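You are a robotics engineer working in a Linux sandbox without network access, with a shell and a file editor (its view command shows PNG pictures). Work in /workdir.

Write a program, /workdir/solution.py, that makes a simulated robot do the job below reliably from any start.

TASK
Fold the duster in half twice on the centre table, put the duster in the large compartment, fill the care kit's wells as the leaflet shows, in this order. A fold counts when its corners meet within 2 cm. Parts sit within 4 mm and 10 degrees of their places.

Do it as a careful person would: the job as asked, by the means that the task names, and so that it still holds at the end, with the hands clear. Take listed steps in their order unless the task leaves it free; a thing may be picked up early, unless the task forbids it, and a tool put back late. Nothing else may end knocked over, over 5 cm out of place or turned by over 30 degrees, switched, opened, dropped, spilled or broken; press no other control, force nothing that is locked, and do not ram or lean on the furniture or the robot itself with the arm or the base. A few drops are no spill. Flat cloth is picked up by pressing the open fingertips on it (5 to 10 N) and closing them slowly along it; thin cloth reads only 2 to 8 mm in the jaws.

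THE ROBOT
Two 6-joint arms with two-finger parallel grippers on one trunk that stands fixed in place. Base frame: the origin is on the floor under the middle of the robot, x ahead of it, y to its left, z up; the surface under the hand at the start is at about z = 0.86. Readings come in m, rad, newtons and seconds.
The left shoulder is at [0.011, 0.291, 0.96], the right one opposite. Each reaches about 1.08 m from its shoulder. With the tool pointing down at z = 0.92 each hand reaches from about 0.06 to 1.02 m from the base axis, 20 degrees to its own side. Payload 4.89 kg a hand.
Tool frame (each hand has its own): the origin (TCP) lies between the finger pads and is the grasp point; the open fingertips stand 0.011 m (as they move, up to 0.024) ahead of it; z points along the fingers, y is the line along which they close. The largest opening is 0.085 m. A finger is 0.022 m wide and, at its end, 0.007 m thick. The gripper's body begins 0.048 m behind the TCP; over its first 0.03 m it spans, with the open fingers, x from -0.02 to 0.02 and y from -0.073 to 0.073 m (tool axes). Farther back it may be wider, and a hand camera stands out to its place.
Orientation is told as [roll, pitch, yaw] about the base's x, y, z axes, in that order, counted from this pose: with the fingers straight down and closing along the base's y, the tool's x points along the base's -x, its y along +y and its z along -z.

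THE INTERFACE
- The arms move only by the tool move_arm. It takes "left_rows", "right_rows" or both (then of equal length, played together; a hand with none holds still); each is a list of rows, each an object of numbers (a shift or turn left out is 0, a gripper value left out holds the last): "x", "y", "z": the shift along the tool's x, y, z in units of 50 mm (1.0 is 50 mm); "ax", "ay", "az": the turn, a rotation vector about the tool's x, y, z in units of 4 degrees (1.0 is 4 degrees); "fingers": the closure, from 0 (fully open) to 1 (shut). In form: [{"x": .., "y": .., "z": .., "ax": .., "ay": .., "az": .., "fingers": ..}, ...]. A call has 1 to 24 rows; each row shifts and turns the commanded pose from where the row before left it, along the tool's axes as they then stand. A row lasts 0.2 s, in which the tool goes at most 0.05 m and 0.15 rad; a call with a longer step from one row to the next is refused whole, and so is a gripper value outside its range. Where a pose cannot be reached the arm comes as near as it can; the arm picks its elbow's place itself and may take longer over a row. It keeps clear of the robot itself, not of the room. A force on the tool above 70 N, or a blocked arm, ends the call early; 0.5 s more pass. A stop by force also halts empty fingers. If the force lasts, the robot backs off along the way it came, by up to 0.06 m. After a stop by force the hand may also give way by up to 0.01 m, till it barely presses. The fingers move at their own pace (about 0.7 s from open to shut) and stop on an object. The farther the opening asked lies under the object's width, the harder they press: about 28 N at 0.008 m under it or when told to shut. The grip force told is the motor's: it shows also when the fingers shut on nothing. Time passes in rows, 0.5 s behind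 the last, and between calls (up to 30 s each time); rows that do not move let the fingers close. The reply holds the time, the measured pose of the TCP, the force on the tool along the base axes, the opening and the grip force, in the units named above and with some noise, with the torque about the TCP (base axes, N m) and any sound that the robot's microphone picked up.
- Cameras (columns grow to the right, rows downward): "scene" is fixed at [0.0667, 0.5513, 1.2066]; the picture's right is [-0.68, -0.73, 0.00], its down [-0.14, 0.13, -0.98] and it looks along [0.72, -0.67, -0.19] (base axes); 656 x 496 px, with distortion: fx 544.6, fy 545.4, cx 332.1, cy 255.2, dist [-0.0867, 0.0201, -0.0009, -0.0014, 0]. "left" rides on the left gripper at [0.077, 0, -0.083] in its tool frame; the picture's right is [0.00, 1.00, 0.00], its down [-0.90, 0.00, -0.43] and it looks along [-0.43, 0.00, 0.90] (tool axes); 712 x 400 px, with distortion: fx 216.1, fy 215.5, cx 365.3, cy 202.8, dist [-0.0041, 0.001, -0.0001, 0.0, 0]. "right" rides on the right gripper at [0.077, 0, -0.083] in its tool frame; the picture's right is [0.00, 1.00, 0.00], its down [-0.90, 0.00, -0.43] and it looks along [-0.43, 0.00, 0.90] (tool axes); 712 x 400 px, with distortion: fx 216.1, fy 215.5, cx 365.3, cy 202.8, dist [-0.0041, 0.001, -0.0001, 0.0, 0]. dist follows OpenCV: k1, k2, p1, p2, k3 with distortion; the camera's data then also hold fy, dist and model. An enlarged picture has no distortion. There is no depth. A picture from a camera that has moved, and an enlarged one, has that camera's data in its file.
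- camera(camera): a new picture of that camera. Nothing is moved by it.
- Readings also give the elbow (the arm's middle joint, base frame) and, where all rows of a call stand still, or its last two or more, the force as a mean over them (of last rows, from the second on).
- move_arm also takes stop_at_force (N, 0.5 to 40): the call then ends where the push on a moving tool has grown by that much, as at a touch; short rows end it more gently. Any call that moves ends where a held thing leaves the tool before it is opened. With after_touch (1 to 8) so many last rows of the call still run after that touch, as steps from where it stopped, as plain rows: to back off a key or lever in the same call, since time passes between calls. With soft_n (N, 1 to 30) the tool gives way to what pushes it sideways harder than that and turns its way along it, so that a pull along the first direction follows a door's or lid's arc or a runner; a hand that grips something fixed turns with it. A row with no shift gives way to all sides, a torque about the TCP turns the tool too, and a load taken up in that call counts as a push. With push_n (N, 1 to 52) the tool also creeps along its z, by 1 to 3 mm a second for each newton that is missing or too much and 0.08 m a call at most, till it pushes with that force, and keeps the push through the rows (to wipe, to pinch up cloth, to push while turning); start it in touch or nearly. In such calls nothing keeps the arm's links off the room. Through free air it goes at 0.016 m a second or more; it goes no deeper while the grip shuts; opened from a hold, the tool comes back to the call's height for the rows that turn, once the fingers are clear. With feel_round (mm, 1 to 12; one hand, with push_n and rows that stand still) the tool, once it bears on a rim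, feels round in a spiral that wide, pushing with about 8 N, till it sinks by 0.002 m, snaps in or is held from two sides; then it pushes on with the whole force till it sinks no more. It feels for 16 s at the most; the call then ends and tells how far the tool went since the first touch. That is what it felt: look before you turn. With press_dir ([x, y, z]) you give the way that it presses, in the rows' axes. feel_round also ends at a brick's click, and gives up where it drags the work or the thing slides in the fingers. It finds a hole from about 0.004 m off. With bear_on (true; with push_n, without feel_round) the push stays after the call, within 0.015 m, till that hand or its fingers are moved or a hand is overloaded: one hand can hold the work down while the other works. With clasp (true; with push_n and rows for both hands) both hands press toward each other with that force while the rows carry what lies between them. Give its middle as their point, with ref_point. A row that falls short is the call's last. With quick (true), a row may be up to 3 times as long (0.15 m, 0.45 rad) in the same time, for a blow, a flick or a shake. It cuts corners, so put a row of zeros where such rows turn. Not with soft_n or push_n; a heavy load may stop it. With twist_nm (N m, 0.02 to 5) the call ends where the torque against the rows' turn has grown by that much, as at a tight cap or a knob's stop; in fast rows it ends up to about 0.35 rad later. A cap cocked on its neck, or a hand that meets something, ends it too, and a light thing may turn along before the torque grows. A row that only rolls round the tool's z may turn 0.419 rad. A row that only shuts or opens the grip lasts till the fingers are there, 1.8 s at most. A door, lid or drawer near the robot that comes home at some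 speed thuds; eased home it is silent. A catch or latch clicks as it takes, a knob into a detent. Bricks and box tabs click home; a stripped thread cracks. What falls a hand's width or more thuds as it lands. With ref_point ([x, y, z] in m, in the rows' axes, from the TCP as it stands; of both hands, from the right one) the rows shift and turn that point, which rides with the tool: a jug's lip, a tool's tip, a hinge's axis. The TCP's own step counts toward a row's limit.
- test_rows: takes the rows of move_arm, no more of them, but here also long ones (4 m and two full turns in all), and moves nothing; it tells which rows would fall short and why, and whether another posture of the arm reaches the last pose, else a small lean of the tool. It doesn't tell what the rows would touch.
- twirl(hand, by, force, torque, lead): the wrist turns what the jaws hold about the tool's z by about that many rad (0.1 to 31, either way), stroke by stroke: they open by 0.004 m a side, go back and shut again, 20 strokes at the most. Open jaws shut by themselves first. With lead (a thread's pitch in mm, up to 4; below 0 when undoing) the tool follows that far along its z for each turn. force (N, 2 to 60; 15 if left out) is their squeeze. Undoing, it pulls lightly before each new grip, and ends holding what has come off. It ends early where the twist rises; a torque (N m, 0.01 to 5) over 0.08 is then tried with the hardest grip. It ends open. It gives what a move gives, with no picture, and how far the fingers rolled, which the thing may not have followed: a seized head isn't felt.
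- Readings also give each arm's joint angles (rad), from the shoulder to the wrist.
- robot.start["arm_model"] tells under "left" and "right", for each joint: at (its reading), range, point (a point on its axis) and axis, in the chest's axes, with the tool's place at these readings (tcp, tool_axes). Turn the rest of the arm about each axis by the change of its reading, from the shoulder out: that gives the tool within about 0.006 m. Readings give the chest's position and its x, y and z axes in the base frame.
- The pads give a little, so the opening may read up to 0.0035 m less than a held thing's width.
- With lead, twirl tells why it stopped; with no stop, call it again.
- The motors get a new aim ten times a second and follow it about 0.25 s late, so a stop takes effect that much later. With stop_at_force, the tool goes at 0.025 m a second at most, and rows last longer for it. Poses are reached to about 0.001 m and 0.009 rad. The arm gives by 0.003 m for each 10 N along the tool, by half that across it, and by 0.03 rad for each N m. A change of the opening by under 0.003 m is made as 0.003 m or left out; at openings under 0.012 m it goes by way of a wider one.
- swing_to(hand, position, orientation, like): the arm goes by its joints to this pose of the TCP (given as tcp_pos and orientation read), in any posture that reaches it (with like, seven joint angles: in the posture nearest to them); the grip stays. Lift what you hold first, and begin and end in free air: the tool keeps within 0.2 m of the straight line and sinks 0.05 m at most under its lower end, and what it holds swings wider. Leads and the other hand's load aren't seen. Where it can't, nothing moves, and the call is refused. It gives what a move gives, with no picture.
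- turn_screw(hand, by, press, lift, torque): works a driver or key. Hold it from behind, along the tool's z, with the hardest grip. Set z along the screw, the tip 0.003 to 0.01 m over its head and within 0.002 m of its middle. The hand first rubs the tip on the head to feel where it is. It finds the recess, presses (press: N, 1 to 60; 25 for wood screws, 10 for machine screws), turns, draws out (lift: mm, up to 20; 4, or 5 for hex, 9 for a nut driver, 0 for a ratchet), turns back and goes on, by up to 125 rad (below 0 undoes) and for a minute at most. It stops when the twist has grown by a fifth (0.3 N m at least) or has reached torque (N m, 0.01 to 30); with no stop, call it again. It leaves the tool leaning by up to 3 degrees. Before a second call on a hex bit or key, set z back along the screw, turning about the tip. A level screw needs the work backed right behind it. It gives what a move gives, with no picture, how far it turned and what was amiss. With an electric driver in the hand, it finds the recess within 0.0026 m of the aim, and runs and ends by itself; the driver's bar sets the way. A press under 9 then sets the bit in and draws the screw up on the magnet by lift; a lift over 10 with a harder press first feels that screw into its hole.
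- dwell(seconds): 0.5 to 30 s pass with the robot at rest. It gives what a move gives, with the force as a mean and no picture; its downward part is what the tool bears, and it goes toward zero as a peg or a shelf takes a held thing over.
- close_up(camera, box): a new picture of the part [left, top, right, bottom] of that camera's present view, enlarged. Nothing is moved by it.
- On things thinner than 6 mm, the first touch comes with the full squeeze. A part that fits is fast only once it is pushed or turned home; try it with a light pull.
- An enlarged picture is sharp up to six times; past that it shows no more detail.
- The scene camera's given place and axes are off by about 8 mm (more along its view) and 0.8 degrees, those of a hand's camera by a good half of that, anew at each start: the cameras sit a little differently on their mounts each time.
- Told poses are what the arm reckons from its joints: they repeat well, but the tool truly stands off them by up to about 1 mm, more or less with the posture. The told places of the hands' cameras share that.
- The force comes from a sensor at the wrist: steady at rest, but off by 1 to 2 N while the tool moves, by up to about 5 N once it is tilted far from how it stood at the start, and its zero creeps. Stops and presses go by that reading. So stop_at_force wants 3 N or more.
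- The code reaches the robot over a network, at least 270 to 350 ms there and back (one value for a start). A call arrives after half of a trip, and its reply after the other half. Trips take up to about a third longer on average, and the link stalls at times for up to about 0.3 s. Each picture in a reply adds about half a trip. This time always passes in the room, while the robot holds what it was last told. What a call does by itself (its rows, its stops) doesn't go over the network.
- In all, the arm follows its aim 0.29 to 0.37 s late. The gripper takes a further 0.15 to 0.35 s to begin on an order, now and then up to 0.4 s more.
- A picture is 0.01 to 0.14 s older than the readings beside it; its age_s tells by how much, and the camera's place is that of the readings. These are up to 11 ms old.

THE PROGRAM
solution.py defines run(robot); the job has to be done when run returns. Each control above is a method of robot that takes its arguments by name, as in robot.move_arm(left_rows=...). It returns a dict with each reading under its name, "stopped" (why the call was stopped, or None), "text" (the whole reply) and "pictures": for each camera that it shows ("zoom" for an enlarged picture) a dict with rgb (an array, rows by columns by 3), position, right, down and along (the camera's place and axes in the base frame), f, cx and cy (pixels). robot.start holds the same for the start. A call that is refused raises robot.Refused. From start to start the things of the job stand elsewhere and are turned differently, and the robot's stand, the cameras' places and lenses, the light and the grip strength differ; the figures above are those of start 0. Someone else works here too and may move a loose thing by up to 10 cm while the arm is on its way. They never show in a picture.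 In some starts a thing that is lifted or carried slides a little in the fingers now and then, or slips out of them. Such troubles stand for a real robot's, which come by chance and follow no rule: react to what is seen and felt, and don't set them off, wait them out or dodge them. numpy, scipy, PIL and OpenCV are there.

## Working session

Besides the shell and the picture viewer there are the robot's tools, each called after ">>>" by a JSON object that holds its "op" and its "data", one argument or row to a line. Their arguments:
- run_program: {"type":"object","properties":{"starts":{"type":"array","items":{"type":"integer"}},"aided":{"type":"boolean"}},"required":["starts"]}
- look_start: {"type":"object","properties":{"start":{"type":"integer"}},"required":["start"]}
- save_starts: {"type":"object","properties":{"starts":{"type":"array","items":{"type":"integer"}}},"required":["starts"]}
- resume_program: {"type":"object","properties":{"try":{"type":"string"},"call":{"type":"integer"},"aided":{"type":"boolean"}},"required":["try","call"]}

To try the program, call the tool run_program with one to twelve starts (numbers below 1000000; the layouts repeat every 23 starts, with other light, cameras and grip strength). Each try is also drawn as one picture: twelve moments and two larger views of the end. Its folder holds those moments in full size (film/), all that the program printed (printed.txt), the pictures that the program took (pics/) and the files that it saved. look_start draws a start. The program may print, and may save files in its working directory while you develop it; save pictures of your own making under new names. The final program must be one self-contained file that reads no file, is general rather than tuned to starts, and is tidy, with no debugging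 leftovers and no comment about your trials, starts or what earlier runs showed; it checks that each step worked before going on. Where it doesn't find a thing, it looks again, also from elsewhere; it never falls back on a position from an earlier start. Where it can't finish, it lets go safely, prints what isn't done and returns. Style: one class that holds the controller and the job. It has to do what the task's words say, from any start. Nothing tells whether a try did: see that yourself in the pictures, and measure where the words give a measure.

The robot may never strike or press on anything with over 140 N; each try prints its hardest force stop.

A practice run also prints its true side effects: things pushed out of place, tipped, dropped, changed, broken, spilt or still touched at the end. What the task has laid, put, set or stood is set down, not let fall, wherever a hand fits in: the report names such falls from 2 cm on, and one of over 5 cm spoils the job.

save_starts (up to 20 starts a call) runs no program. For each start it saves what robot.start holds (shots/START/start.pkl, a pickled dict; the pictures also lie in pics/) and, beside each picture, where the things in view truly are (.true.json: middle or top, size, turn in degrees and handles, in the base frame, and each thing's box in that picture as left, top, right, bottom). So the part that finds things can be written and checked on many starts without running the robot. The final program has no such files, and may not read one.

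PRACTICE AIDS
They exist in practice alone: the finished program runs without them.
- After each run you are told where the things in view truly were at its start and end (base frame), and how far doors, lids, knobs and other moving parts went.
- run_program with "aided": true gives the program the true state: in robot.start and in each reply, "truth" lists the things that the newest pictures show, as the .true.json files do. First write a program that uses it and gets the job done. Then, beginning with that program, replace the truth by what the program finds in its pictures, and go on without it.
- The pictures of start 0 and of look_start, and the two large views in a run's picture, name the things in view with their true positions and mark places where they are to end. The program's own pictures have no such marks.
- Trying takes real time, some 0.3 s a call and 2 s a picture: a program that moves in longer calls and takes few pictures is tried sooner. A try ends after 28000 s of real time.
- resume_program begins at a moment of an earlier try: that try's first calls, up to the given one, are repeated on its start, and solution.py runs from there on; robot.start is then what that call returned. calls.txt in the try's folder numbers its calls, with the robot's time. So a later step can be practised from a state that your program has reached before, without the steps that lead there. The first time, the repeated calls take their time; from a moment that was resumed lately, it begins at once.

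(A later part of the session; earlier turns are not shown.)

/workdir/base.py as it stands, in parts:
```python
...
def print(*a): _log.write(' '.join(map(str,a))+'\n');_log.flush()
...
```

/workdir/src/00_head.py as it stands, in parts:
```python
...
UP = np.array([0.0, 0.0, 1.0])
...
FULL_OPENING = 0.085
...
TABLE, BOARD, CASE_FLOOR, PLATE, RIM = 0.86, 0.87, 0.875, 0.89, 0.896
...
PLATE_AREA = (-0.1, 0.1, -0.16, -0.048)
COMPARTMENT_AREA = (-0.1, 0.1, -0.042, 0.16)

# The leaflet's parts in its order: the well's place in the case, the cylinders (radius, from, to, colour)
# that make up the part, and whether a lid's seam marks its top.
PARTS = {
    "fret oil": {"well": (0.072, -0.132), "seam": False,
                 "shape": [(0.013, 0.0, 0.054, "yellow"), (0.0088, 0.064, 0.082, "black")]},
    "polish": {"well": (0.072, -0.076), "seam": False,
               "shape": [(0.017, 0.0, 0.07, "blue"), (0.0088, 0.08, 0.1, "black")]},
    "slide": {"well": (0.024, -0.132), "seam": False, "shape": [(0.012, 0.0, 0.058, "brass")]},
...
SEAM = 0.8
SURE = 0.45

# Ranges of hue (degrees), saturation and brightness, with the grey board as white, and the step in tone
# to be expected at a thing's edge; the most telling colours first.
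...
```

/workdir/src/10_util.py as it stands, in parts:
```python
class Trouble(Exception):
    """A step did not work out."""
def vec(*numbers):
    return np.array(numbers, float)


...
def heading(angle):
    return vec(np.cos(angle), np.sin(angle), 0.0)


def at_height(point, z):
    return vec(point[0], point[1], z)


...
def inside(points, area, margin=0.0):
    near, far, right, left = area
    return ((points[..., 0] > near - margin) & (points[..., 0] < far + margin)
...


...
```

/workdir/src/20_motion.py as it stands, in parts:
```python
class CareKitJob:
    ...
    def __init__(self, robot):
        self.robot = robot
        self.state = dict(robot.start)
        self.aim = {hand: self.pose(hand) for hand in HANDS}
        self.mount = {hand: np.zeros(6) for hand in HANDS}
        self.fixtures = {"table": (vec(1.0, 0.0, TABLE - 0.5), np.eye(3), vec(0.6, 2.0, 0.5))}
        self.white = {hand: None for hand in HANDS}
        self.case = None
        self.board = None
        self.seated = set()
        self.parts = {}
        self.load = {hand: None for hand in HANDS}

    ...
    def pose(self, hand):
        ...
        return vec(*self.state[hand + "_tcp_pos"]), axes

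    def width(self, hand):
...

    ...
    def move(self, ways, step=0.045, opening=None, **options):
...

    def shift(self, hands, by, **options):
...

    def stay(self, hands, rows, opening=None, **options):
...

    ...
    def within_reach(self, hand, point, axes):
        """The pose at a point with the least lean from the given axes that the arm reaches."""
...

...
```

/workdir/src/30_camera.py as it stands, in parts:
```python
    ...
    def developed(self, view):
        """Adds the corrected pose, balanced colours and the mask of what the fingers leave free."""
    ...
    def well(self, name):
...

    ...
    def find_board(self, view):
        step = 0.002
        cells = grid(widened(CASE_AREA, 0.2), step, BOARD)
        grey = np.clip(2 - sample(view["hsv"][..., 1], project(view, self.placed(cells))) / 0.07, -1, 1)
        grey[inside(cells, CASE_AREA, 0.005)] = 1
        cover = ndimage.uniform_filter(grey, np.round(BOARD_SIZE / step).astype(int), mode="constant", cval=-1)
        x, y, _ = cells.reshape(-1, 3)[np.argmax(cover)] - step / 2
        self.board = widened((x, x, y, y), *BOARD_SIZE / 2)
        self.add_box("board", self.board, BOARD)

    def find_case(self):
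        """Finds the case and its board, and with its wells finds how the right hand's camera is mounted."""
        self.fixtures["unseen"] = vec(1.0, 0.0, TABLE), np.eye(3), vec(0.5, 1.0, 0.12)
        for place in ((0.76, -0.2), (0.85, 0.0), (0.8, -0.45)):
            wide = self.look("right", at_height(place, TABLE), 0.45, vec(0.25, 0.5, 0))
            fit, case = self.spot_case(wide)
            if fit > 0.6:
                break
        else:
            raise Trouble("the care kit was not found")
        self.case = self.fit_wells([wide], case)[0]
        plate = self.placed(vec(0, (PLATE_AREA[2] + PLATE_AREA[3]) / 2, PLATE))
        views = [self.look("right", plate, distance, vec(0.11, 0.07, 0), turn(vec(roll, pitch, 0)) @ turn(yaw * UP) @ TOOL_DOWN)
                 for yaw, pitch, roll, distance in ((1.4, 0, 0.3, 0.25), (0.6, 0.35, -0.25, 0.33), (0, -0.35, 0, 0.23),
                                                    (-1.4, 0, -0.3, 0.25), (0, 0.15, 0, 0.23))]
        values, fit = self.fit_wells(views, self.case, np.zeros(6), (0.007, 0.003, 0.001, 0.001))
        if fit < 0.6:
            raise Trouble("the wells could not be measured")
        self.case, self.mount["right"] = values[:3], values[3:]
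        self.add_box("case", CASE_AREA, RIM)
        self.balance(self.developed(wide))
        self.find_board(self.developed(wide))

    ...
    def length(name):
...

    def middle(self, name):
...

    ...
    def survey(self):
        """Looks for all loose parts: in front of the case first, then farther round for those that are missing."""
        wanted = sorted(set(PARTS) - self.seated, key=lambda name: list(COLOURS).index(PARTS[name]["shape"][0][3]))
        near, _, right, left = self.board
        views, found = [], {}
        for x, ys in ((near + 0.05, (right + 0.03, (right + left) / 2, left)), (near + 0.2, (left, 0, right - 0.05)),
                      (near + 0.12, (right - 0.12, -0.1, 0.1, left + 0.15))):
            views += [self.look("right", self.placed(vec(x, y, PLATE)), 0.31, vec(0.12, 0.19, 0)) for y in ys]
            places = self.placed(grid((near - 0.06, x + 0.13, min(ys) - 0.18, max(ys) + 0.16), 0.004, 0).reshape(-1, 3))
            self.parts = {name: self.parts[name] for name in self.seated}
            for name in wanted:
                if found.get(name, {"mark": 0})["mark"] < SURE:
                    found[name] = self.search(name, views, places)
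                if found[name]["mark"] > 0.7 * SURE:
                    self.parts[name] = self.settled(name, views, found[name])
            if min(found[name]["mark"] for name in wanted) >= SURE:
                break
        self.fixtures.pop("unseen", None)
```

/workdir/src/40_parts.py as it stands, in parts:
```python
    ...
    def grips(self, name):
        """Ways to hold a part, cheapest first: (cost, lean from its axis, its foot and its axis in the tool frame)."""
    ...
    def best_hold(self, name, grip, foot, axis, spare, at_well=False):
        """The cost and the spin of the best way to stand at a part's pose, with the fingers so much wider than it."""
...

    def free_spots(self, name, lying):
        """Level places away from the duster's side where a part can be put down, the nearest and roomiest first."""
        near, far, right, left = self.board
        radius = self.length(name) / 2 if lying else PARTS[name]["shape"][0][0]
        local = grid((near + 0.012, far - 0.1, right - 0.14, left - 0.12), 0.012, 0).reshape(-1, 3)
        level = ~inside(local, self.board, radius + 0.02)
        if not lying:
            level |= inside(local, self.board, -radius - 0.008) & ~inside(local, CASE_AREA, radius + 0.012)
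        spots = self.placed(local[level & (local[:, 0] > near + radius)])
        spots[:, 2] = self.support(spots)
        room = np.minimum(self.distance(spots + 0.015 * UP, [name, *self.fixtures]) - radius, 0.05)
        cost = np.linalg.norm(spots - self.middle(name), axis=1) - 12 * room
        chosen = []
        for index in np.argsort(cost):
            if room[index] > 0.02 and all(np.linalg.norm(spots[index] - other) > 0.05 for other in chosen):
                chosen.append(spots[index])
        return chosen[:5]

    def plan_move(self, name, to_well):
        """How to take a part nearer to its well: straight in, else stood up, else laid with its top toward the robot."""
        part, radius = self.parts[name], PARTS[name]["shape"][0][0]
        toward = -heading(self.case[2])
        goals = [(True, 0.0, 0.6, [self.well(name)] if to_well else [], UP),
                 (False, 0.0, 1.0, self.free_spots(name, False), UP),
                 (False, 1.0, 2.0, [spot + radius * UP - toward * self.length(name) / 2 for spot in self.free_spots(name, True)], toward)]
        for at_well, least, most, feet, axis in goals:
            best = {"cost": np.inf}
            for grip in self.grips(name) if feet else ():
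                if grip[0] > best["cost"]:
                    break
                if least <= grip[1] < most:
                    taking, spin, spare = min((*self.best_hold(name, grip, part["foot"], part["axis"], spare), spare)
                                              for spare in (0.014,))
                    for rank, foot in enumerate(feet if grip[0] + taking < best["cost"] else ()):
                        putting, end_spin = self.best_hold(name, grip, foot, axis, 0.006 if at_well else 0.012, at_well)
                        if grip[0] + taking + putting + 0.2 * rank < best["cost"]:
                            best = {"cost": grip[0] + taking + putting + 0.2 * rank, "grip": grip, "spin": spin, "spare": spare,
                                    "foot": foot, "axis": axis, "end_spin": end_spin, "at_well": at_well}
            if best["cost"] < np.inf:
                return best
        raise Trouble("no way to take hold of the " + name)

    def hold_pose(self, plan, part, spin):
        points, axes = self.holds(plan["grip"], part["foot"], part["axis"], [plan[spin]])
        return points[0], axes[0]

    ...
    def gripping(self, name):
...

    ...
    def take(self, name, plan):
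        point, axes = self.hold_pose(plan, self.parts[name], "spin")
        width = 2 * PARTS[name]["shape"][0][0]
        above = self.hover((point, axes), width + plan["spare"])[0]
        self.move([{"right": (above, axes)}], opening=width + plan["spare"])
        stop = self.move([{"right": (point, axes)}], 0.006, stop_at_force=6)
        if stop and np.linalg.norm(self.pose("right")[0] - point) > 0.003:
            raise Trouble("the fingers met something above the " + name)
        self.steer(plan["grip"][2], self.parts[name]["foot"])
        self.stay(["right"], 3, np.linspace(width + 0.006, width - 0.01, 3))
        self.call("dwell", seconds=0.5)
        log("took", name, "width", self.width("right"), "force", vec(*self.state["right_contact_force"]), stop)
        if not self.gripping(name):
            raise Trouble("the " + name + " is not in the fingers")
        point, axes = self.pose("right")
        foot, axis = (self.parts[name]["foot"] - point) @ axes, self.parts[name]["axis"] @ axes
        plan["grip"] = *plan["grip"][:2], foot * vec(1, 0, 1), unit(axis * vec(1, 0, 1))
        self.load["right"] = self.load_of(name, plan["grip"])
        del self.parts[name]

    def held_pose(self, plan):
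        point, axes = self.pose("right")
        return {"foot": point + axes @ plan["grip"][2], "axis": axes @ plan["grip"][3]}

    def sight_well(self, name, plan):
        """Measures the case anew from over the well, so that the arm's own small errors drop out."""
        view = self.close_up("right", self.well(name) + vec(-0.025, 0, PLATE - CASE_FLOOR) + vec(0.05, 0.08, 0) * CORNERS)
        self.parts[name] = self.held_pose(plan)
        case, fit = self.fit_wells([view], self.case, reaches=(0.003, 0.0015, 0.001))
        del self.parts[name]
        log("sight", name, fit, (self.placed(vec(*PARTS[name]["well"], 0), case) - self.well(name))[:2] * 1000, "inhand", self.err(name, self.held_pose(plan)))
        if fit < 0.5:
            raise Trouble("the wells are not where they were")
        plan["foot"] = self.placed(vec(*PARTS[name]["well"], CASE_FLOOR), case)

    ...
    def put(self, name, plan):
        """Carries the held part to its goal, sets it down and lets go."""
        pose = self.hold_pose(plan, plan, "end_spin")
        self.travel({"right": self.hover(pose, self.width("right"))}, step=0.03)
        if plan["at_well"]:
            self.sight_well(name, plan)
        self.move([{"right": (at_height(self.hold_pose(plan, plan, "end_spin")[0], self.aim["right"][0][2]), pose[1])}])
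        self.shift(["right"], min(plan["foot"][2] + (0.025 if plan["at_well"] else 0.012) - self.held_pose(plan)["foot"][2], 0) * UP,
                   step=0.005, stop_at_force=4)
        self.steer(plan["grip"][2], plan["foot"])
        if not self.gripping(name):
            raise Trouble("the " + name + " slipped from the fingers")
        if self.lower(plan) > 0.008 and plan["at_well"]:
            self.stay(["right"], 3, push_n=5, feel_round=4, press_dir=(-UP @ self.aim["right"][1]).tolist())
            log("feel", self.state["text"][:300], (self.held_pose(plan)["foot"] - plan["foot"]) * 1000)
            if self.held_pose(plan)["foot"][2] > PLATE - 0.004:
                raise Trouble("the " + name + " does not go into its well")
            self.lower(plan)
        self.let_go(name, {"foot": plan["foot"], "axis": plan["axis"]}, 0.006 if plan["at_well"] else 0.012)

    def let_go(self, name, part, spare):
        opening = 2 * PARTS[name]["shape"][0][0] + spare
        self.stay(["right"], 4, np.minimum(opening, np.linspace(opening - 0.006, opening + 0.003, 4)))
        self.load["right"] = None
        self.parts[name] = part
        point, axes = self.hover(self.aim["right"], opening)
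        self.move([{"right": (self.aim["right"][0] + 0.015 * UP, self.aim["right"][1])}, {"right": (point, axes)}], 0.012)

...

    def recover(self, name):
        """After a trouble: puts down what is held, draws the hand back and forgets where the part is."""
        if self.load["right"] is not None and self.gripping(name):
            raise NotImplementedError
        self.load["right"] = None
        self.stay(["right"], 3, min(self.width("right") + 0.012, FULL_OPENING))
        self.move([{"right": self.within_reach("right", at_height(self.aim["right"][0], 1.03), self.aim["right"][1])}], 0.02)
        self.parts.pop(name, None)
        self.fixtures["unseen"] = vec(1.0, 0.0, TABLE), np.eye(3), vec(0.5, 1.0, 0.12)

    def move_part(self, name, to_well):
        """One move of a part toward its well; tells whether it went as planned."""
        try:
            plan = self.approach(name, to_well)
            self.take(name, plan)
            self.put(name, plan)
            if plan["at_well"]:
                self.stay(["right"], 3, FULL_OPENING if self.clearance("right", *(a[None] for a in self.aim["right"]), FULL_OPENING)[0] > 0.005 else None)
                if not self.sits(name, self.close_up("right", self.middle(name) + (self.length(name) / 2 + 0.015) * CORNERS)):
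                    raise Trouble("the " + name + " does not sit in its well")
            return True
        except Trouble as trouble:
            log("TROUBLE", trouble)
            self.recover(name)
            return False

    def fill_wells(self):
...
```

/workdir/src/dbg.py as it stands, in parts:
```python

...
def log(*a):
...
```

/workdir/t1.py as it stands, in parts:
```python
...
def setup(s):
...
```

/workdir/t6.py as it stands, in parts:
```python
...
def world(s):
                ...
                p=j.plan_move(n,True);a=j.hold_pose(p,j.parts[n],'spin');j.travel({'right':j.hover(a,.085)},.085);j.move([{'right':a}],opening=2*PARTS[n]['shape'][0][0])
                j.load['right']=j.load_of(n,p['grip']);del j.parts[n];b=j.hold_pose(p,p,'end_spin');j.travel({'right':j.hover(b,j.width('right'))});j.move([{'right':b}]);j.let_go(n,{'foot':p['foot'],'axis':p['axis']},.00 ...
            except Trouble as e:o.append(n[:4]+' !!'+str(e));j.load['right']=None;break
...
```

```bash
cd /workdir; python3 - <<'E'
p='/workdir/src/40_parts.py';s=open(p).read()
i=s.index('    def plan_move');k=s.index('    def hold_pose')
s=s[:i]+'''    def plan_move(self, name, to_well):
        """How to take a part nearer to its well: straight in, else stood up, else laid with its top toward the robot."""
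        radius = PARTS[name]["shape"][0][0]
        part = self.held_pose() if self.grip else self.parts[name]
        toward = -heading(self.case[2])
        beds = [spot + radius * UP - toward * self.length(name) / 2 for spot in self.free_spots(name, part["foot"], True)]
        for at_well, least, most, feet, axis in ((True, 0.0, 0.6, [self.well(name)] if to_well else [], UP),
                                                 (False, 0.0, 1.0, self.free_spots(name, part["foot"], False), UP),
                                                 (False, 1.0, 2.0, beds, toward)):
            best = {"cost": np.inf}
            for grip in [self.grip] if self.grip else self.grips(name):
                if feet and grip[0] < best["cost"] and least <= grip[1] < most:
                    taking, spin = (0.0, 0.0) if self.grip else self.best_hold(name, grip, part["foot"], part["axis"], TAKING_ROOM)
                    for rank, foot in enumerate(feet if grip[0] + taking < best["cost"] else ()):
                        putting, end_spin = self.best_hold(name, grip, foot, axis, LEAVING_ROOM, at_well)
                        cost = grip[0] + taking + putting + 0.2 * rank
                        if cost < best["cost"]:
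                            best = {"cost": cost, "grip": grip, "spin": spin, "at_well": at_well,
                                    "foot": foot, "axis": axis, "end_spin": end_spin}
            if best["cost"] < np.inf:
                return best
        raise Trouble("no way to take hold of the " + name)

'''+s[k:]
s=s.replace('def free_spots(self, name, lying)','def free_spots(self, name, origin, lying)').replace('spots - self.middle(name), axis=1','spots - origin, axis=1')
s=s.replace('plan["spare"]','TAKING_ROOM').replace('''        plan["grip"] = *plan["grip"][:2], foot''','''        self.grip = plan["grip"] = *plan["grip"][:2], foot''')
s=s.replace('''    def held_pose(self, plan):
        point, axes = self.pose("right")
        return {"foot": point + axes @ plan["grip"][2], "axis": axes @ plan["grip"][3]}''','''    def held_pose(self):
        point, axes = self.pose("right")
        return {"foot": point + axes @ self.grip[2], "axis": axes @ self.grip[3]}''').replace('self.held_pose(plan)','self.held_pose()')
s=s.replace(', 0.006 if plan["at_well"] else 0.012)\n\n    def let_go(self, name, part, spare):\n        opening = 2 * PARTS[name]["shape"][0][0] + spare',')\n\n    def let_go(self, name, part):\n        opening = 2 * PARTS[name]["shape"][0][0] + LEAVING_ROOM')
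s=s.replace('''        self.load["right"] = None
        self.parts[name] = part''','''        self.grip = self.load["right"] = None
        self.parts[name] = part''')
i=s.index('    def recover');k=s.index('    def move_part')
s=s[:i]+'''    def recover(self, name):
        """After a trouble: puts down what is still held, draws the hand back and forgets where the part is."""
        try:
            if self.grip and self.gripping(name):
                self.shift(["right"], 0.02 * UP, step=0.01)
                self.put(name, self.plan_move(name, False))
                return
        except Trouble:
            if self.gripping(name):
                self.shift(["right"], (TABLE - self.held_pose()["foot"][2]) * UP, step=0.005, stop_at_force=4)
        self.grip = self.load["right"] = None
        self.stay(["right"], 3, min(max(self.width("right"), 2 * PARTS[name]["shape"][0][0] + LEAVING_ROOM), FULL_OPENING))
        point, axes = self.aim["right"]
        self.move([{"right": self.within_reach("right", at_height(point, max(point[2], 1.02)), axes)}], 0.02)
        self.parts.pop(name, None)

'''+s[k:]
s=s.replace('''                self.fixtures["unseen"] = vec(1.0, 0.0, TABLE), np.eye(3), vec(0.5, 1.0, 0.12)
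''','')
open(p,'w').write(s)
p='/workdir/src/30_camera.py';s=open(p).read()
s=s.replace('''        views, found = [], {}
''','''        views, found = [], {}
        self.fixtures["unseen"] = UNSEEN
''').replace('''self.fixtures["unseen"] = vec(1.0, 0.0, TABLE), np.eye(3), vec(0.5, 1.0, 0.12)''','''self.fixtures["unseen"] = UNSEEN''').replace('self.fixtures.pop("unseen", None)','del self.fixtures["unseen"]')
open(p,'w').write(s)
p='/workdir/src/00_head.py';s=open(p).read()
s=s.replace('SURE = 0.45\n','SURE = 0.45\nTAKING_ROOM, LEAVING_ROOM = 0.014, 0.007\n').replace('COMPARTMENT_AREA = (-0.1, 0.1, -0.042, 0.16)\n','COMPARTMENT_AREA = (-0.1, 0.1, -0.042, 0.16)\nUNSEEN = np.array([1.0, 0.0, TABLE]), np.eye(3), np.array([0.5, 1.0, 0.11])\n')
open(p,'w').write(s)
p='/workdir/src/20_motion.py';s=open(p).read()
s=s.replace('''        self.seated = set()
''','''        self.seated = set()
        self.grip = None
''')
open(p,'w').write(s)
E
sed -i "s/,'axis':p\['axis'\]},.006)/,'axis':p['axis']})/" t6.py
./mk.sh src/00_head.py src/10_util.py src/20_motion.py src/30_camera.py src/40_parts.py src/dbg.py e8.py; python3 t6.py 0 1; python3 -m pyflakes solution.py 2>&1 | head; python3 -c "
from t1 import *
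for s in S:
    d,j,q=setup(s);j.find_board(j.developed(d['first']));print(np.round(j.board,3),np.round(j.white['right']),end=' ')
"
```

```text
0 2s fre0:0.2 pol0:0.3 sli*52:0.8 >0:0.3 bru0:0.2 lub*45:0.7 >0:0.4 pin0:0.2 wax0:0.9 pic0:1.2
1 3s fre*90:0.6 >*52:0.6 >10:0.4 pol10:0.7 sli0:0.2 bru0:0.2 lub*45:0.8 >0:0.4 pin0:0.2 wax*45:0.4 >0:0.9 pic0:1.2
python3.13: No module named pyflakes
[-0.186  0.11  -0.222  0.222] [182. 177. 169.] [-0.182  0.114 -0.224  0.22 ] [169. 171. 176.] [-0.184  0.112 -0.222  0.222] [176. 166. 161.] [-0.186  0.11  -0.222  0.222] [207. 193. 190.] [-0.186  0.11  -0.222  0.222] [169. 167. 162.] [-0.186  0.11  -0.224  0.22 ] [165. 166. 171.] [-0.184  0.112 -0.22   0.224] [196. 185. 176.] [-0.186  0.11  -0.224  0.22 ] [170. 169. 165.] [-0.184  0.112 -0.222  0.222] [190. 185. 184.] [-0.186  0.11  -0.224  0.22 ] [170. 168. 172.] [-0.186  0.11  -0.222  0.222] [187. 183. 180.] [-0.186  0.11  -0.222  0.222] [197. 194. 192.] 
```

```bash
cd /workdir; sed -i 's/grey\[inside(cells, CASE_AREA, 0.005)\] = 1/grey[inside(cells, CASE_AREA, 0.02)] = 0/' src/30_camera.py; python3 -c "
from t1 import *
for s in S:
    d,j,q=setup(s);j.find_board(j.developed(d['first']));print(np.round(j.board,3)[[0,2]],end=' ')
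"; ./mk.sh src/00_head.py src/10_util.py src/20_motion.py src/30_camera.py src/40_parts.py src/dbg.py e8.py
```

```text
[-0.306 -0.222] [-0.182 -0.224] [-0.182 -0.222] [-0.306 -0.222] [-0.306 -0.222] [-0.306 -0.224] [-0.306 -0.22 ] [-0.184 -0.224] [-0.182 -0.222] [-0.306 -0.224] [-0.306 -0.222] [-0.306 -0.222] 
```

>>> {"op": "run_program", "data": {
  "starts": [0,1,6,22],
  "aided": true
}}

```text
start 0: the program crashed; ended at 94 s after 52 calls; force stops 0; side effects: none; picture: runs/011_start0/film.png
truly, at the start (base frame, m): duster middle [0.785, 0.208, 0.88], its own corners [[0.81, 0.099, 0.861], [0.827, 0.204, 0.861], [0.791, 0.311, 0.861], [0.749, 0.122, 0.868]], 21% lying open; centre table top [1.015, 0.1, 0.86], turned 90.0 degrees; large compartment top [0.779, -0.161, 0.875], turned -90.0 degrees; polish bottle middle [0.607, -0.033, 0.92], turned 64.0 degrees; fret oil bottle middle [0.626, -0.224, 0.911], turned 81.0 degrees; dusting brush middle [0.584, -0.189, 0.896], turned 15.0 degrees; guitar slide middle [0.687, 0.051, 0.872], turned 0.0 degrees; bridge pin tube middle [0.629, -0.179, 0.895], turned 129.0 degrees; lube stick middle [0.574, -0.296, 0.869], turned 86.0 degrees; pick tin middle [0.633, -0.353, 0.887], turned -90.0 degrees; wax pot middle [0.606, -0.437, 0.888], turned -54.0 degrees; packing work board middle [0.745, -0.22, 0.865], turned -90.0 degrees; care kit case middle [0.779, -0.22, 0.883], turned -90.0 degrees
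truly, at the end (base frame, m): duster middle [0.785, 0.208, 0.88], its own corners [[0.81, 0.099, 0.861], [0.827, 0.204, 0.861], [0.791, 0.311, 0.861], [0.749, 0.122, 0.868]], 21% lying open; centre table top [1.015, 0.1, 0.86], turned 90.0 degrees; large compartment top [0.779, -0.161, 0.875], turned -90.0 degrees; polish bottle middle [0.607, -0.033, 0.92], turned 64.0 degrees; fret oil bottle middle [0.626, -0.224, 0.911], turned 81.0 degrees; dusting brush middle [0.584, -0.189, 0.896], turned 15.0 degrees; guitar slide middle [0.687, 0.051, 0.872], turned 0.0 degrees; bridge pin tube middle [0.629, -0.179, 0.895], turned 129.0 degrees; lube stick middle [0.574, -0.296, 0.869], turned 86.0 degrees; pick tin middle [0.633, -0.353, 0.887], turned -90.0 degrees; wax pot middle [0.606, -0.437, 0.888], turned -54.0 degrees; packing work board middle [0.745, -0.22, 0.865], turned -90.0 degrees; care kit case middle [0.779, -0.22, 0.883], turned -90.0 degrees
Traceback (most recent call last):
  File "solution.py", line 1111, in run
    s.fill_wells();s.rest('right');log('done',s.seated,time.time()-t0)
    ~~~~~~~~~~~~^^
  File "solution.py", line 1086, in fill_wells
    self.move_part(name, True)
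    ~~~~~~~~~~~~~~^^^^^^^^^^^^
  File "solution.py", line 1069, in move_part
    plan = self.approach(name, to_well)
  File "solution.py", line 950, in approach
    log("approach", name, {k: np.round(v, 2) for k, v in plan.items() if k in ("cost", "spin", "end_spin", "at_well")}, "lean", plan["grip"][1], "foot", plan["grip"][2], undisturbed, part["mark"], self.err(name, part))
                              ~~~~~~~~^^^^^^
numpy._core._exceptions._UFuncOutputCastingError: Cannot cast ufunc 'multiply' output from dtype('float64') to dtype('bool') with casting rule 'same_kind'

start 1: the program crashed; ended at 91 s after 52 calls; force stops 0; side effects: none; picture: runs/011_start1/film.png
truly, at the start (base frame, m): duster middle [0.804, 0.313, 0.881], its own corners [[0.822, 0.203, 0.861], [0.844, 0.301, 0.861], [0.805, 0.427, 0.861], [0.772, 0.229, 0.878]], 21% lying open; centre table top [1.115, 0.15, 0.86], turned 90.0 degrees; large compartment top [0.879, -0.111, 0.875], turned -90.0 degrees; polish bottle middle [0.716, -0.038, 0.92], turned -173.0 degrees; fret oil bottle middle [0.788, 0.099, 0.873], turned 1.0 degrees; dusting brush middle [0.712, -0.09, 0.906], turned -180.0 degrees; guitar slide middle [0.707, -0.165, 0.899], turned 19.0 degrees; bridge pin tube middle [0.739, -0.255, 0.895], turned -163.0 degrees; lube stick middle [0.662, -0.124, 0.869], turned 92.0 degrees; pick tin middle [0.681, -0.344, 0.882], turned 60.0 degrees; wax pot middle [0.749, -0.421, 0.875], turned -177.0 degrees; packing work board middle [0.845, -0.17, 0.865], turned -90.0 degrees
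truly, at the end (base frame, m): duster middle [0.804, 0.313, 0.881], its own corners [[0.822, 0.203, 0.861], [0.844, 0.301, 0.861], [0.805, 0.427, 0.861], [0.772, 0.229, 0.878]], 21% lying open; centre table top [1.115, 0.15, 0.86], turned 90.0 degrees; large compartment top [0.879, -0.111, 0.875], turned -90.0 degrees; polish bottle middle [0.716, -0.038, 0.92], turned -173.0 degrees; fret oil bottle middle [0.788, 0.099, 0.873], turned 1.0 degrees; dusting brush middle [0.712, -0.09, 0.906], turned -180.0 degrees; guitar slide middle [0.707, -0.165, 0.899], turned 19.0 degrees; bridge pin tube middle [0.739, -0.255, 0.895], turned -163.0 degrees; lube stick middle [0.662, -0.124, 0.869], turned 92.0 degrees; pick tin middle [0.681, -0.344, 0.882], turned 60.0 degrees; wax pot middle [0.749, -0.421, 0.875], turned -177.0 degrees; packing work board middle [0.845, -0.17, 0.865], turned -90.0 degrees; care kit case middle [0.879, -0.17, 0.883], turned -90.0 degrees
Traceback (most recent call last):
  File "solution.py", line 1111, in run
    s.fill_wells();s.rest('right');log('done',s.seated,time.time()-t0)
    ~~~~~~~~~~~~^^
  File "solution.py", line 1086, in fill_wells
    self.move_part(name, True)
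    ~~~~~~~~~~~~~~^^^^^^^^^^^^
  File "solution.py", line 1069, in move_part
    plan = self.approach(name, to_well)
  File "solution.py", line 950, in approach
    log("approach", name, {k: np.round(v, 2) for k, v in plan.items() if k in ("cost", "spin", "end_spin", "at_well")}, "lean", plan["grip"][1], "foot", plan["grip"][2], undisturbed, part["mark"], self.err(name, part))
                              ~~~~~~~~^^^^^^
numpy._core._exceptions._UFuncOutputCastingError: Cannot cast ufunc 'multiply' output from dtype('float64') to dtype('bool') with casting rule 'same_kind'

start 6: the program crashed; ended at 93 s after 52 calls; force stops 0; side effects: none; picture: runs/011_start6/film.png
truly, at the start (base frame, m): duster middle [0.714, 0.224, 0.882], its own corners [[0.764, 0.128, 0.861], [0.762, 0.239, 0.861], [0.674, 0.313, 0.861], [0.706, 0.146, 0.862]], 21% lying open; centre table top [1.015, 0.1, 0.86], turned 90.0 degrees; large compartment top [0.779, -0.161, 0.875], turned -90.0 degrees; polish bottle middle [0.668, 0.07, 0.877], turned 0.0 degrees; fret oil bottle middle [0.731, -0.022, 0.911], turned 151.0 degrees; dusting brush middle [0.63, -0.081, 0.906], turned -19.0 degrees; guitar slide middle [0.697, -0.431, 0.899], turned 61.0 degrees; bridge pin tube middle [0.563, -0.162, 0.871], turned -96.0 degrees; lube stick middle [0.588, -0.114, 0.883], turned 127.0 degrees; pick tin middle [0.564, -0.355, 0.878], turned -91.0 degrees; wax pot middle [0.554, -0.23, 0.875], turned 96.0 degrees; packing work board middle [0.745, -0.22, 0.865], turned -90.0 degrees; care kit case middle [0.779, -0.22, 0.883], turned -90.0 degrees
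truly, at the end (base frame, m): duster middle [0.714, 0.224, 0.882], its own corners [[0.764, 0.128, 0.861], [0.762, 0.239, 0.861], [0.674, 0.313, 0.861], [0.706, 0.146, 0.862]], 21% lying open; centre table top [1.015, 0.1, 0.86], turned 90.0 degrees; large compartment top [0.779, -0.161, 0.875], turned -90.0 degrees; polish bottle middle [0.668, 0.07, 0.877], turned 0.0 degrees; fret oil bottle middle [0.731, -0.022, 0.911], turned 151.0 degrees; dusting brush middle [0.63, -0.081, 0.906], turned -19.0 degrees; guitar slide middle [0.697, -0.431, 0.899], turned 61.0 degrees; bridge pin tube middle [0.563, -0.162, 0.871], turned -96.0 degrees; lube stick middle [0.588, -0.114, 0.883], turned 127.0 degrees; pick tin middle [0.564, -0.355, 0.878], turned -91.0 degrees; wax pot middle [0.554, -0.23, 0.875], turned 96.0 degrees; packing work board middle [0.745, -0.22, 0.865], turned -90.0 degrees; care kit case middle [0.779, -0.22, 0.883], turned -90.0 degrees; guitar lead middle [1.122, -0.127, 0.876]; care kit leaflet middle [1.164, 0.072, 0.993], turned -90.0 degrees
Traceback (most recent call last):
  File "solution.py", line 1111, in run
    s.fill_wells();s.rest('right');log('done',s.seated,time.time()-t0)
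    ~~~~~~~~~~~~^^
  File "solution.py", line 1086, in fill_wells
    self.move_part(name, True)
    ~~~~~~~~~~~~~~^^^^^^^^^^^^
  File "solution.py", line 1069, in move_part
    plan = self.approach(name, to_well)
  File "solution.py", line 950, in approach
    log("approach", name, {k: np.round(v, 2) for k, v in plan.items() if k in ("cost", "spin", "end_spin", "at_well")}, "lean", plan["grip"][1], "foot", plan["grip"][2], undisturbed, part["mark"], self.err(name, part))
                              ~~~~~~~~^^^^^^
numpy._core._exceptions._UFuncOutputCastingError: Cannot cast ufunc 'multiply' output from dtype('float64') to dtype('bool') with casting rule 'same_kind'

start 22: the program crashed; ended at 71 s after 40 calls; force stops 0; side effects: none; picture: runs/011_start22/film.png
truly, at the start (base frame, m): duster middle [0.689, 0.229, 0.882], its own corners [[0.721, 0.125, 0.861], [0.739, 0.201, 0.861], [0.677, 0.34, 0.861], [0.655, 0.15, 0.861]], 19% lying open; centre table top [1.015, 0.15, 0.86], turned 90.0 degrees; large compartment top [0.779, -0.111, 0.875], turned -90.0 degrees; polish bottle middle [0.606, 0.039, 0.92], turned 9.0 degrees; fret oil bottle middle [0.616, -0.032, 0.911], turned 80.0 degrees; dusting brush middle [0.633, 0.093, 0.871], turned 0.0 degrees; guitar slide middle [0.584, -0.276, 0.889], turned 45.0 degrees; bridge pin tube middle [0.599, -0.231, 0.895], turned 122.0 degrees; lube stick middle [0.574, -0.079, 0.869], turned -90.0 degrees; pick tin middle [0.58, -0.356, 0.882], turned -134.0 degrees; wax pot middle [0.706, -0.372, 0.888], turned 166.0 degrees; care kit case middle [0.779, -0.17, 0.883], turned -90.0 degrees; packing work board middle [0.745, -0.17, 0.865], turned -90.0 degrees
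truly, at the end (base frame, m): duster middle [0.689, 0.229, 0.882], its own corners [[0.721, 0.125, 0.861], [0.739, 0.201, 0.861], [0.677, 0.34, 0.861], [0.655, 0.15, 0.861]], 19% lying open; centre table top [1.015, 0.15, 0.86], turned 90.0 degrees; large compartment top [0.779, -0.111, 0.875], turned -90.0 degrees; polish bottle middle [0.606, 0.039, 0.92], turned 9.0 degrees; fret oil bottle middle [0.616, -0.032, 0.911], turned 80.0 degrees; dusting brush middle [0.633, 0.093, 0.871], turned 0.0 degrees; guitar slide middle [0.584, -0.276, 0.889], turned 45.0 degrees; bridge pin tube middle [0.599, -0.231, 0.895], turned 122.0 degrees; lube stick middle [0.574, -0.079, 0.869], turned -90.0 degrees; pick tin middle [0.58, -0.356, 0.882], turned -134.0 degrees; wax pot middle [0.706, -0.372, 0.888], turned 166.0 degrees; packing work board middle [0.745, -0.17, 0.865], turned -90.0 degrees; care kit case middle [0.779, -0.17, 0.883], turned -90.0 degrees
Traceback (most recent call last):
  File "solution.py", line 1111, in run
    s.fill_wells();s.rest('right');log('done',s.seated,time.time()-t0)
    ~~~~~~~~~~~~^^
  File "solution.py", line 1086, in fill_wells
    self.move_part(name, True)
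    ~~~~~~~~~~~~~~^^^^^^^^^^^^
  File "solution.py", line 1069, in move_part
    plan = self.approach(name, to_well)
  File "solution.py", line 950, in approach
    log("approach", name, {k: np.round(v, 2) for k, v in plan.items() if k in ("cost", "spin", "end_spin", "at_well")}, "lean", plan["grip"][1], "foot", plan["grip"][2], undisturbed, part["mark"], self.err(name, part))
                              ~~~~~~~~^^^^^^
numpy._core._exceptions._UFuncOutputCastingError: Cannot cast ufunc 'multiply' output from dtype('float64') to dtype('bool') with casting rule 'same_kind'
```

```bash
cd /workdir; python3 - <<'E'
p='/workdir/src/30_camera.py';s=open(p).read()
s=s.replace('''        x, y, _ = cells.reshape(-1, 3)[np.argmax(cover)] - step / 2''','''        x, y, _ = cells.reshape(-1, 3)[np.argmax(cover + 2 * (np.abs(cells).max(-1, where=[1, 1, 0] > UP, initial=0) < 0.06))] - step / 2''').replace('''(np.abs(cells).max(-1, where=[1, 1, 0] > UP, initial=0) < 0.06)''','''inside(cells, (0, 0, 0, 0), 0.06)''')
open(p,'w').write(s)
p='/workdir/src/40_parts.py';s=open(p).read()
s=s.replace('{k: np.round(v, 2) for k, v in plan.items() if k in ("cost", "spin", "end_spin", "at_well")}','plan["at_well"], plan["cost"]')
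open(p,'w').write(s)
open('/workdir/src/dbg.py','a').write('''
def guarded(f):
    def run(robot):
        import traceback
        try:f(robot)
        except Exception:log(traceback.format_exc())
    return run
''')
s=open('/workdir/e8.py').read();open('/workdir/e8.py','w').write('@guarded\n'+s)
E
python3 -c "
from t1 import *
for s in S:
    d,j,q=setup(s);j.find_board(j.developed(d['first']));print(np.round(j.board,3)[[0,2]],end=' ')
"; ./mk.sh src/00_head.py src/10_util.py src/20_motion.py src/30_camera.py src/40_parts.py src/dbg.py e8.py
cat > t7.py <<'E'
# run the parts flow on the stand-in with vision stubbed: catches coding errors
from t6 import *
import solution
j=world(int(sys.argv[1]));true=dict(j.parts)
fp=j.fit_part
j.fit_part=lambda n,v,m,f,a,firm=False:{**fp(n,v,m,f,a,firm),'foot':f,'axis':a,'mark':.8}
fw=j.fit_wells
j.fit_wells=lambda v,c,**k:(fw(v,c,**k),(c,.9))[1]
j.gripping=lambda n:True
j.fill_wells();print(j.seated);print(open('log.txt').read()[:1500])
E
python3 t7.py 1
```

```text
[-0.182 -0.222] [-0.182 -0.224] [-0.182 -0.222] [-0.184 -0.222] [-0.184 -0.222] [-0.184 -0.224] [-0.18 -0.22] [-0.184 -0.224] [-0.182 -0.222] [-0.186 -0.224] [-0.182 -0.222] [-0.182 -0.222] {'slide', 'polish', 'lube stick', 'pick tin', 'brush', 'fret oil', 'pin tube', 'wax pot'}
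   0 approach fret oil False 0.5908 lean 1.6 foot [-0.03, 0.0, 0.013] True 0.8 err [0.0, 0.0, 0.0] tilt 90/90
   0 took fret oil width 0.016 force [0.0, 0.0, 0.0] None
   0 lower None [0.0, 0.0, -3.0] [0.0, 0.0, 0.0]
   0 approach fret oil False 0.5999 lean 0.9076 foot [-0.0268, 0.0, 0.039] True 0.8 err [77.0, -559.0, 0.0] tilt 90/90
   0 took fret oil width 0.016 force [0.0, 0.0, 0.0] None
   0 lower None [0.0, 0.0, -3.0] [0.0, 0.0, 0.0]
   0 approach fret oil True 0.4448 lean 0.1745 foot [0.0052, 0.0, 0.0526] True 0.8 err [101.0, -559.0, 28.0] tilt 90/0
   0 took fret oil width 0.016 force [0.0, 0.0, 0.0] None
   0 sight fret oil 0.9 [0.0, 0.0] inhand err [163.0, -401.0, 78.0] tilt 90/0
   0 lower None [0.0, 0.0, -3.0] [0.0, 0.0, 0.0]
   0 sits fret oil 0.8 [0.0, 0.0, 0.0] err [163.0, -401.0, 43.0] tilt 90/0
   0 approach polish True 0.7079 lean 0.1745 foot [0.008, 0.0, 0.0676] True 0.8 err [0.0, 0.0, 0.0] tilt 0/0
   0 took polish width 0.024 force [0.0, 0.0, 0.0] None
   0 sight polish 0.9 [0.0, 0.0] inhand err [235.0, -208.0, 40.0] tilt 0/0
   0 lower None [-0.0, 0.0, -3.0] [0.0, 0.0, 0.0]
   0 sits polish 0.8 [0.0, 0.0, 0.0] err [235.0, -208.0, 5.0] tilt 0/0
   0 approach slide True 0.2441 lean 0.0 foot [0.0, 0.0, 0.0492] True 0.8 err [0.0, 0.0, 0.0] tilt 0/0
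   0 took slide width 0.014 force [0.0, 0.0, 0.0] None
   0 sight slide 0.9 [0.0, 0.0] inhand err [196.0, -137.0, 40.0] tilt 0/0
   0 lower None [0.0, 0.0, -3.0] [0.0, 0.0, 0.0]
   0 sits slide 0.8 [0.0, 0.0, 0.0] 
```

>>> {"op": "run_program", "data": {
  "starts": [0,1,6,22],
  "aided": true
}}

```text
start 0: the program ran to its end; ended at 4213 s after 2422 calls; force stops 0; side effects: ck brush on the floor; picture: runs/012_start0/film.png
truly, at the start (base frame, m): duster middle [0.785, 0.208, 0.88], its own corners [[0.81, 0.099, 0.861], [0.827, 0.204, 0.861], [0.791, 0.311, 0.861], [0.749, 0.122, 0.868]], 21% lying open; centre table top [1.015, 0.1, 0.86], turned 90.0 degrees; large compartment top [0.779, -0.161, 0.875], turned -90.0 degrees; polish bottle middle [0.607, -0.033, 0.92], turned 64.0 degrees; fret oil bottle middle [0.626, -0.224, 0.911], turned 81.0 degrees; dusting brush middle [0.584, -0.189, 0.896], turned 15.0 degrees; guitar slide middle [0.687, 0.051, 0.872], turned 0.0 degrees; bridge pin tube middle [0.629, -0.179, 0.895], turned 129.0 degrees; lube stick middle [0.574, -0.296, 0.869], turned 86.0 degrees; pick tin middle [0.633, -0.353, 0.887], turned -90.0 degrees; wax pot middle [0.606, -0.437, 0.888], turned -54.0 degrees; packing work board middle [0.745, -0.22, 0.865], turned -90.0 degrees; care kit case middle [0.779, -0.22, 0.883], turned -90.0 degrees
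truly, at the end (base frame, m): duster middle [0.785, 0.208, 0.88], its own corners [[0.81, 0.099, 0.861], [0.827, 0.204, 0.861], [0.791, 0.311, 0.861], [0.749, 0.122, 0.868]], 21% lying open; centre table top [1.015, 0.1, 0.86], turned 90.0 degrees; large compartment top [0.658, -0.334, 0.883], turned -64.0 degrees; polish bottle middle [0.607, -0.033, 0.92], turned 64.0 degrees; fret oil bottle middle [0.806, -0.476, 0.914], turned 158.0 degrees; dusting brush middle [-0.325, -0.254, 0.011], turned 106.0 degrees; guitar slide middle [0.76, -0.507, 0.903], turned 38.0 degrees; bridge pin tube middle [0.699, -0.458, 0.903], turned 155.0 degrees; lube stick middle [0.72, -0.518, 0.893], turned 174.0 degrees; pick tin middle [0.696, -0.51, 0.902], turned -102.0 degrees; wax pot middle [0.677, -0.538, 0.886], turned -53.0 degrees; care kit case middle [0.684, -0.387, 0.887], turned -64.0 degrees; packing work board middle [0.745, -0.22, 0.865], turned -90.0 degrees

start 1: the program ran to its end; ended at 4448 s after 2563 calls; force stops 0; side effects: none; picture: runs/012_start1/film.png
truly, at the start (base frame, m): duster middle [0.804, 0.313, 0.881], its own corners [[0.822, 0.203, 0.861], [0.844, 0.301, 0.861], [0.805, 0.427, 0.861], [0.772, 0.229, 0.878]], 21% lying open; centre table top [1.115, 0.15, 0.86], turned 90.0 degrees; large compartment top [0.879, -0.111, 0.875], turned -90.0 degrees; polish bottle middle [0.716, -0.038, 0.92], turned -173.0 degrees; fret oil bottle middle [0.788, 0.099, 0.873], turned 1.0 degrees; dusting brush middle [0.712, -0.09, 0.906], turned -180.0 degrees; guitar slide middle [0.707, -0.165, 0.899], turned 19.0 degrees; bridge pin tube middle [0.739, -0.255, 0.895], turned -163.0 degrees; lube stick middle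 [0.662, -0.124, 0.869], turned 92.0 degrees; pick tin middle [0.681, -0.344, 0.882], turned 60.0 degrees; wax pot middle [0.749, -0.421, 0.875], turned -177.0 degrees; packing work board middle [0.845, -0.17, 0.865], turned -90.0 degrees
truly, at the end (base frame, m): duster middle [0.804, 0.313, 0.881], its own corners [[0.822, 0.203, 0.861], [0.844, 0.301, 0.861], [0.805, 0.427, 0.861], [0.772, 0.229, 0.878]], 21% lying open; centre table top [1.115, 0.15, 0.86], turned 90.0 degrees; large compartment top [0.878, -0.108, 0.875], turned -90.0 degrees; polish bottle middle [0.948, -0.244, 0.925], turned 127.0 degrees; fret oil bottle middle [0.948, -0.3, 0.916], turned 66.0 degrees; dusting brush middle [0.901, -0.244, 0.911], turned 171.0 degrees; guitar slide middle [0.707, -0.165, 0.899], turned 19.0 degrees; bridge pin tube middle [0.854, -0.243, 0.9], turned -165.0 degrees; lube stick middle [0.852, -0.3, 0.898], turned 129.0 degrees; pick tin middle [0.806, -0.244, 0.892], turned 112.0 degrees; wax pot middle [0.805, -0.298, 0.893], turned -11.0 degrees

start 6: the program ran to its end; ended at 5720 s after 3169 calls; force stops 0; side effects: none; picture: runs/012_start6/film.png
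truly, at the start (base frame, m): duster middle [0.714, 0.224, 0.882], its own corners [[0.764, 0.128, 0.861], [0.762, 0.239, 0.861], [0.674, 0.313, 0.861], [0.706, 0.146, 0.862]], 21% lying open; centre table top [1.015, 0.1, 0.86], turned 90.0 degrees; large compartment top [0.779, -0.161, 0.875], turned -90.0 degrees; polish bottle middle [0.668, 0.07, 0.877], turned 0.0 degrees; fret oil bottle middle [0.731, -0.022, 0.911], turned 151.0 degrees; dusting brush middle [0.63, -0.081, 0.906], turned -19.0 degrees; guitar slide middle [0.697, -0.431, 0.899], turned 61.0 degrees; bridge pin tube middle [0.563, -0.162, 0.871], turned -96.0 degrees; lube stick middle [0.588, -0.114, 0.883], turned 127.0 degrees; pick tin middle [0.564, -0.355, 0.878], turned -91.0 degrees; wax pot middle [0.554, -0.23, 0.875], turned 96.0 degrees; packing work board middle [0.745, -0.22, 0.865], turned -90.0 degrees; care kit case middle [0.779, -0.22, 0.883], turned -90.0 degrees
truly, at the end (base frame, m): duster middle [0.714, 0.224, 0.882], its own corners [[0.764, 0.128, 0.861], [0.762, 0.239, 0.861], [0.674, 0.313, 0.861], [0.706, 0.146, 0.862]], 21% lying open; centre table top [1.015, 0.1, 0.86], turned 90.0 degrees; large compartment top [0.779, -0.161, 0.875], turned -90.0 degrees; polish bottle middle [0.85, -0.296, 0.925], turned -144.0 degrees; fret oil bottle middle [0.731, -0.022, 0.911], turned 151.0 degrees; dusting brush middle [0.804, -0.296, 0.911], turned -39.0 degrees; guitar slide middle [0.803, -0.353, 0.904], turned 71.0 degrees; bridge pin tube middle [0.755, -0.297, 0.9], turned -56.0 degrees; lube stick middle [0.588, -0.114, 0.883], turned 127.0 degrees; pick tin middle [0.705, -0.294, 0.898], turned -67.0 degrees; wax pot middle [0.707, -0.353, 0.893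], turned 79.0 degrees; packing work board middle [0.745, -0.22, 0.865], turned -90.0 degrees
truly, parts that move: guitar high e string slides from 0 (shut) to 4 (open) mm: -0 at the start, -0 to -0 on the way, -0 at the end

start 22: the program ran to its end; ended at 4735 s after 2378 calls; force stops 0; side effects: none; picture: runs/012_start22/film.png
truly, at the start (base frame, m): duster middle [0.689, 0.229, 0.882], its own corners [[0.721, 0.125, 0.861], [0.739, 0.201, 0.861], [0.677, 0.34, 0.861], [0.655, 0.15, 0.861]], 19% lying open; centre table top [1.015, 0.15, 0.86], turned 90.0 degrees; large compartment top [0.779, -0.111, 0.875], turned -90.0 degrees; polish bottle middle [0.606, 0.039, 0.92], turned 9.0 degrees; fret oil bottle middle [0.616, -0.032, 0.911], turned 80.0 degrees; dusting brush middle [0.633, 0.093, 0.871], turned 0.0 degrees; guitar slide middle [0.584, -0.276, 0.889], turned 45.0 degrees; bridge pin tube middle [0.599, -0.231, 0.895], turned 122.0 degrees; lube stick middle [0.574, -0.079, 0.869], turned -90.0 degrees; pick tin middle [0.58, -0.356, 0.882], turned -134.0 degrees; wax pot middle [0.706, -0.372, 0.888], turned 166.0 degrees; care kit case middle [0.779, -0.17, 0.883], turned -90.0 degrees; packing work board middle [0.745, -0.17, 0.865], turned -90.0 degrees
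truly, at the end (base frame, m): duster middle [0.689, 0.229, 0.882], its own corners [[0.721, 0.125, 0.861], [0.739, 0.201, 0.861], [0.677, 0.34, 0.861], [0.655, 0.15, 0.861]], 19% lying open; centre table top [1.015, 0.15, 0.86], turned 90.0 degrees; large compartment top [0.775, -0.116, 0.875], turned -102.0 degrees; polish bottle middle [0.816, -0.264, 0.925], turned -24.0 degrees; fret oil bottle middle [0.805, -0.318, 0.916], turned 21.0 degrees; dusting brush middle [0.77, -0.254, 0.911], turned -127.0 degrees; guitar slide middle [0.758, -0.308, 0.904], turned 13.0 degrees; bridge pin tube middle [0.727, -0.241, 0.902], turned 113.0 degrees; lube stick middle [0.669, -0.237, 0.891], turned -69.0 degrees; pick tin middle [0.695, -0.253, 0.906], turned -149.0 degrees; wax pot middle [0.664, -0.287, 0.893], turned 155.0 degrees; care kit case middle [0.762, -0.174, 0.883], turned -102.0 degrees
truly, parts that move: guitar high e string slides from 0 (shut) to 4 (open) mm: -0 at the start, -0 to -0 on the way, -0 at the end
```

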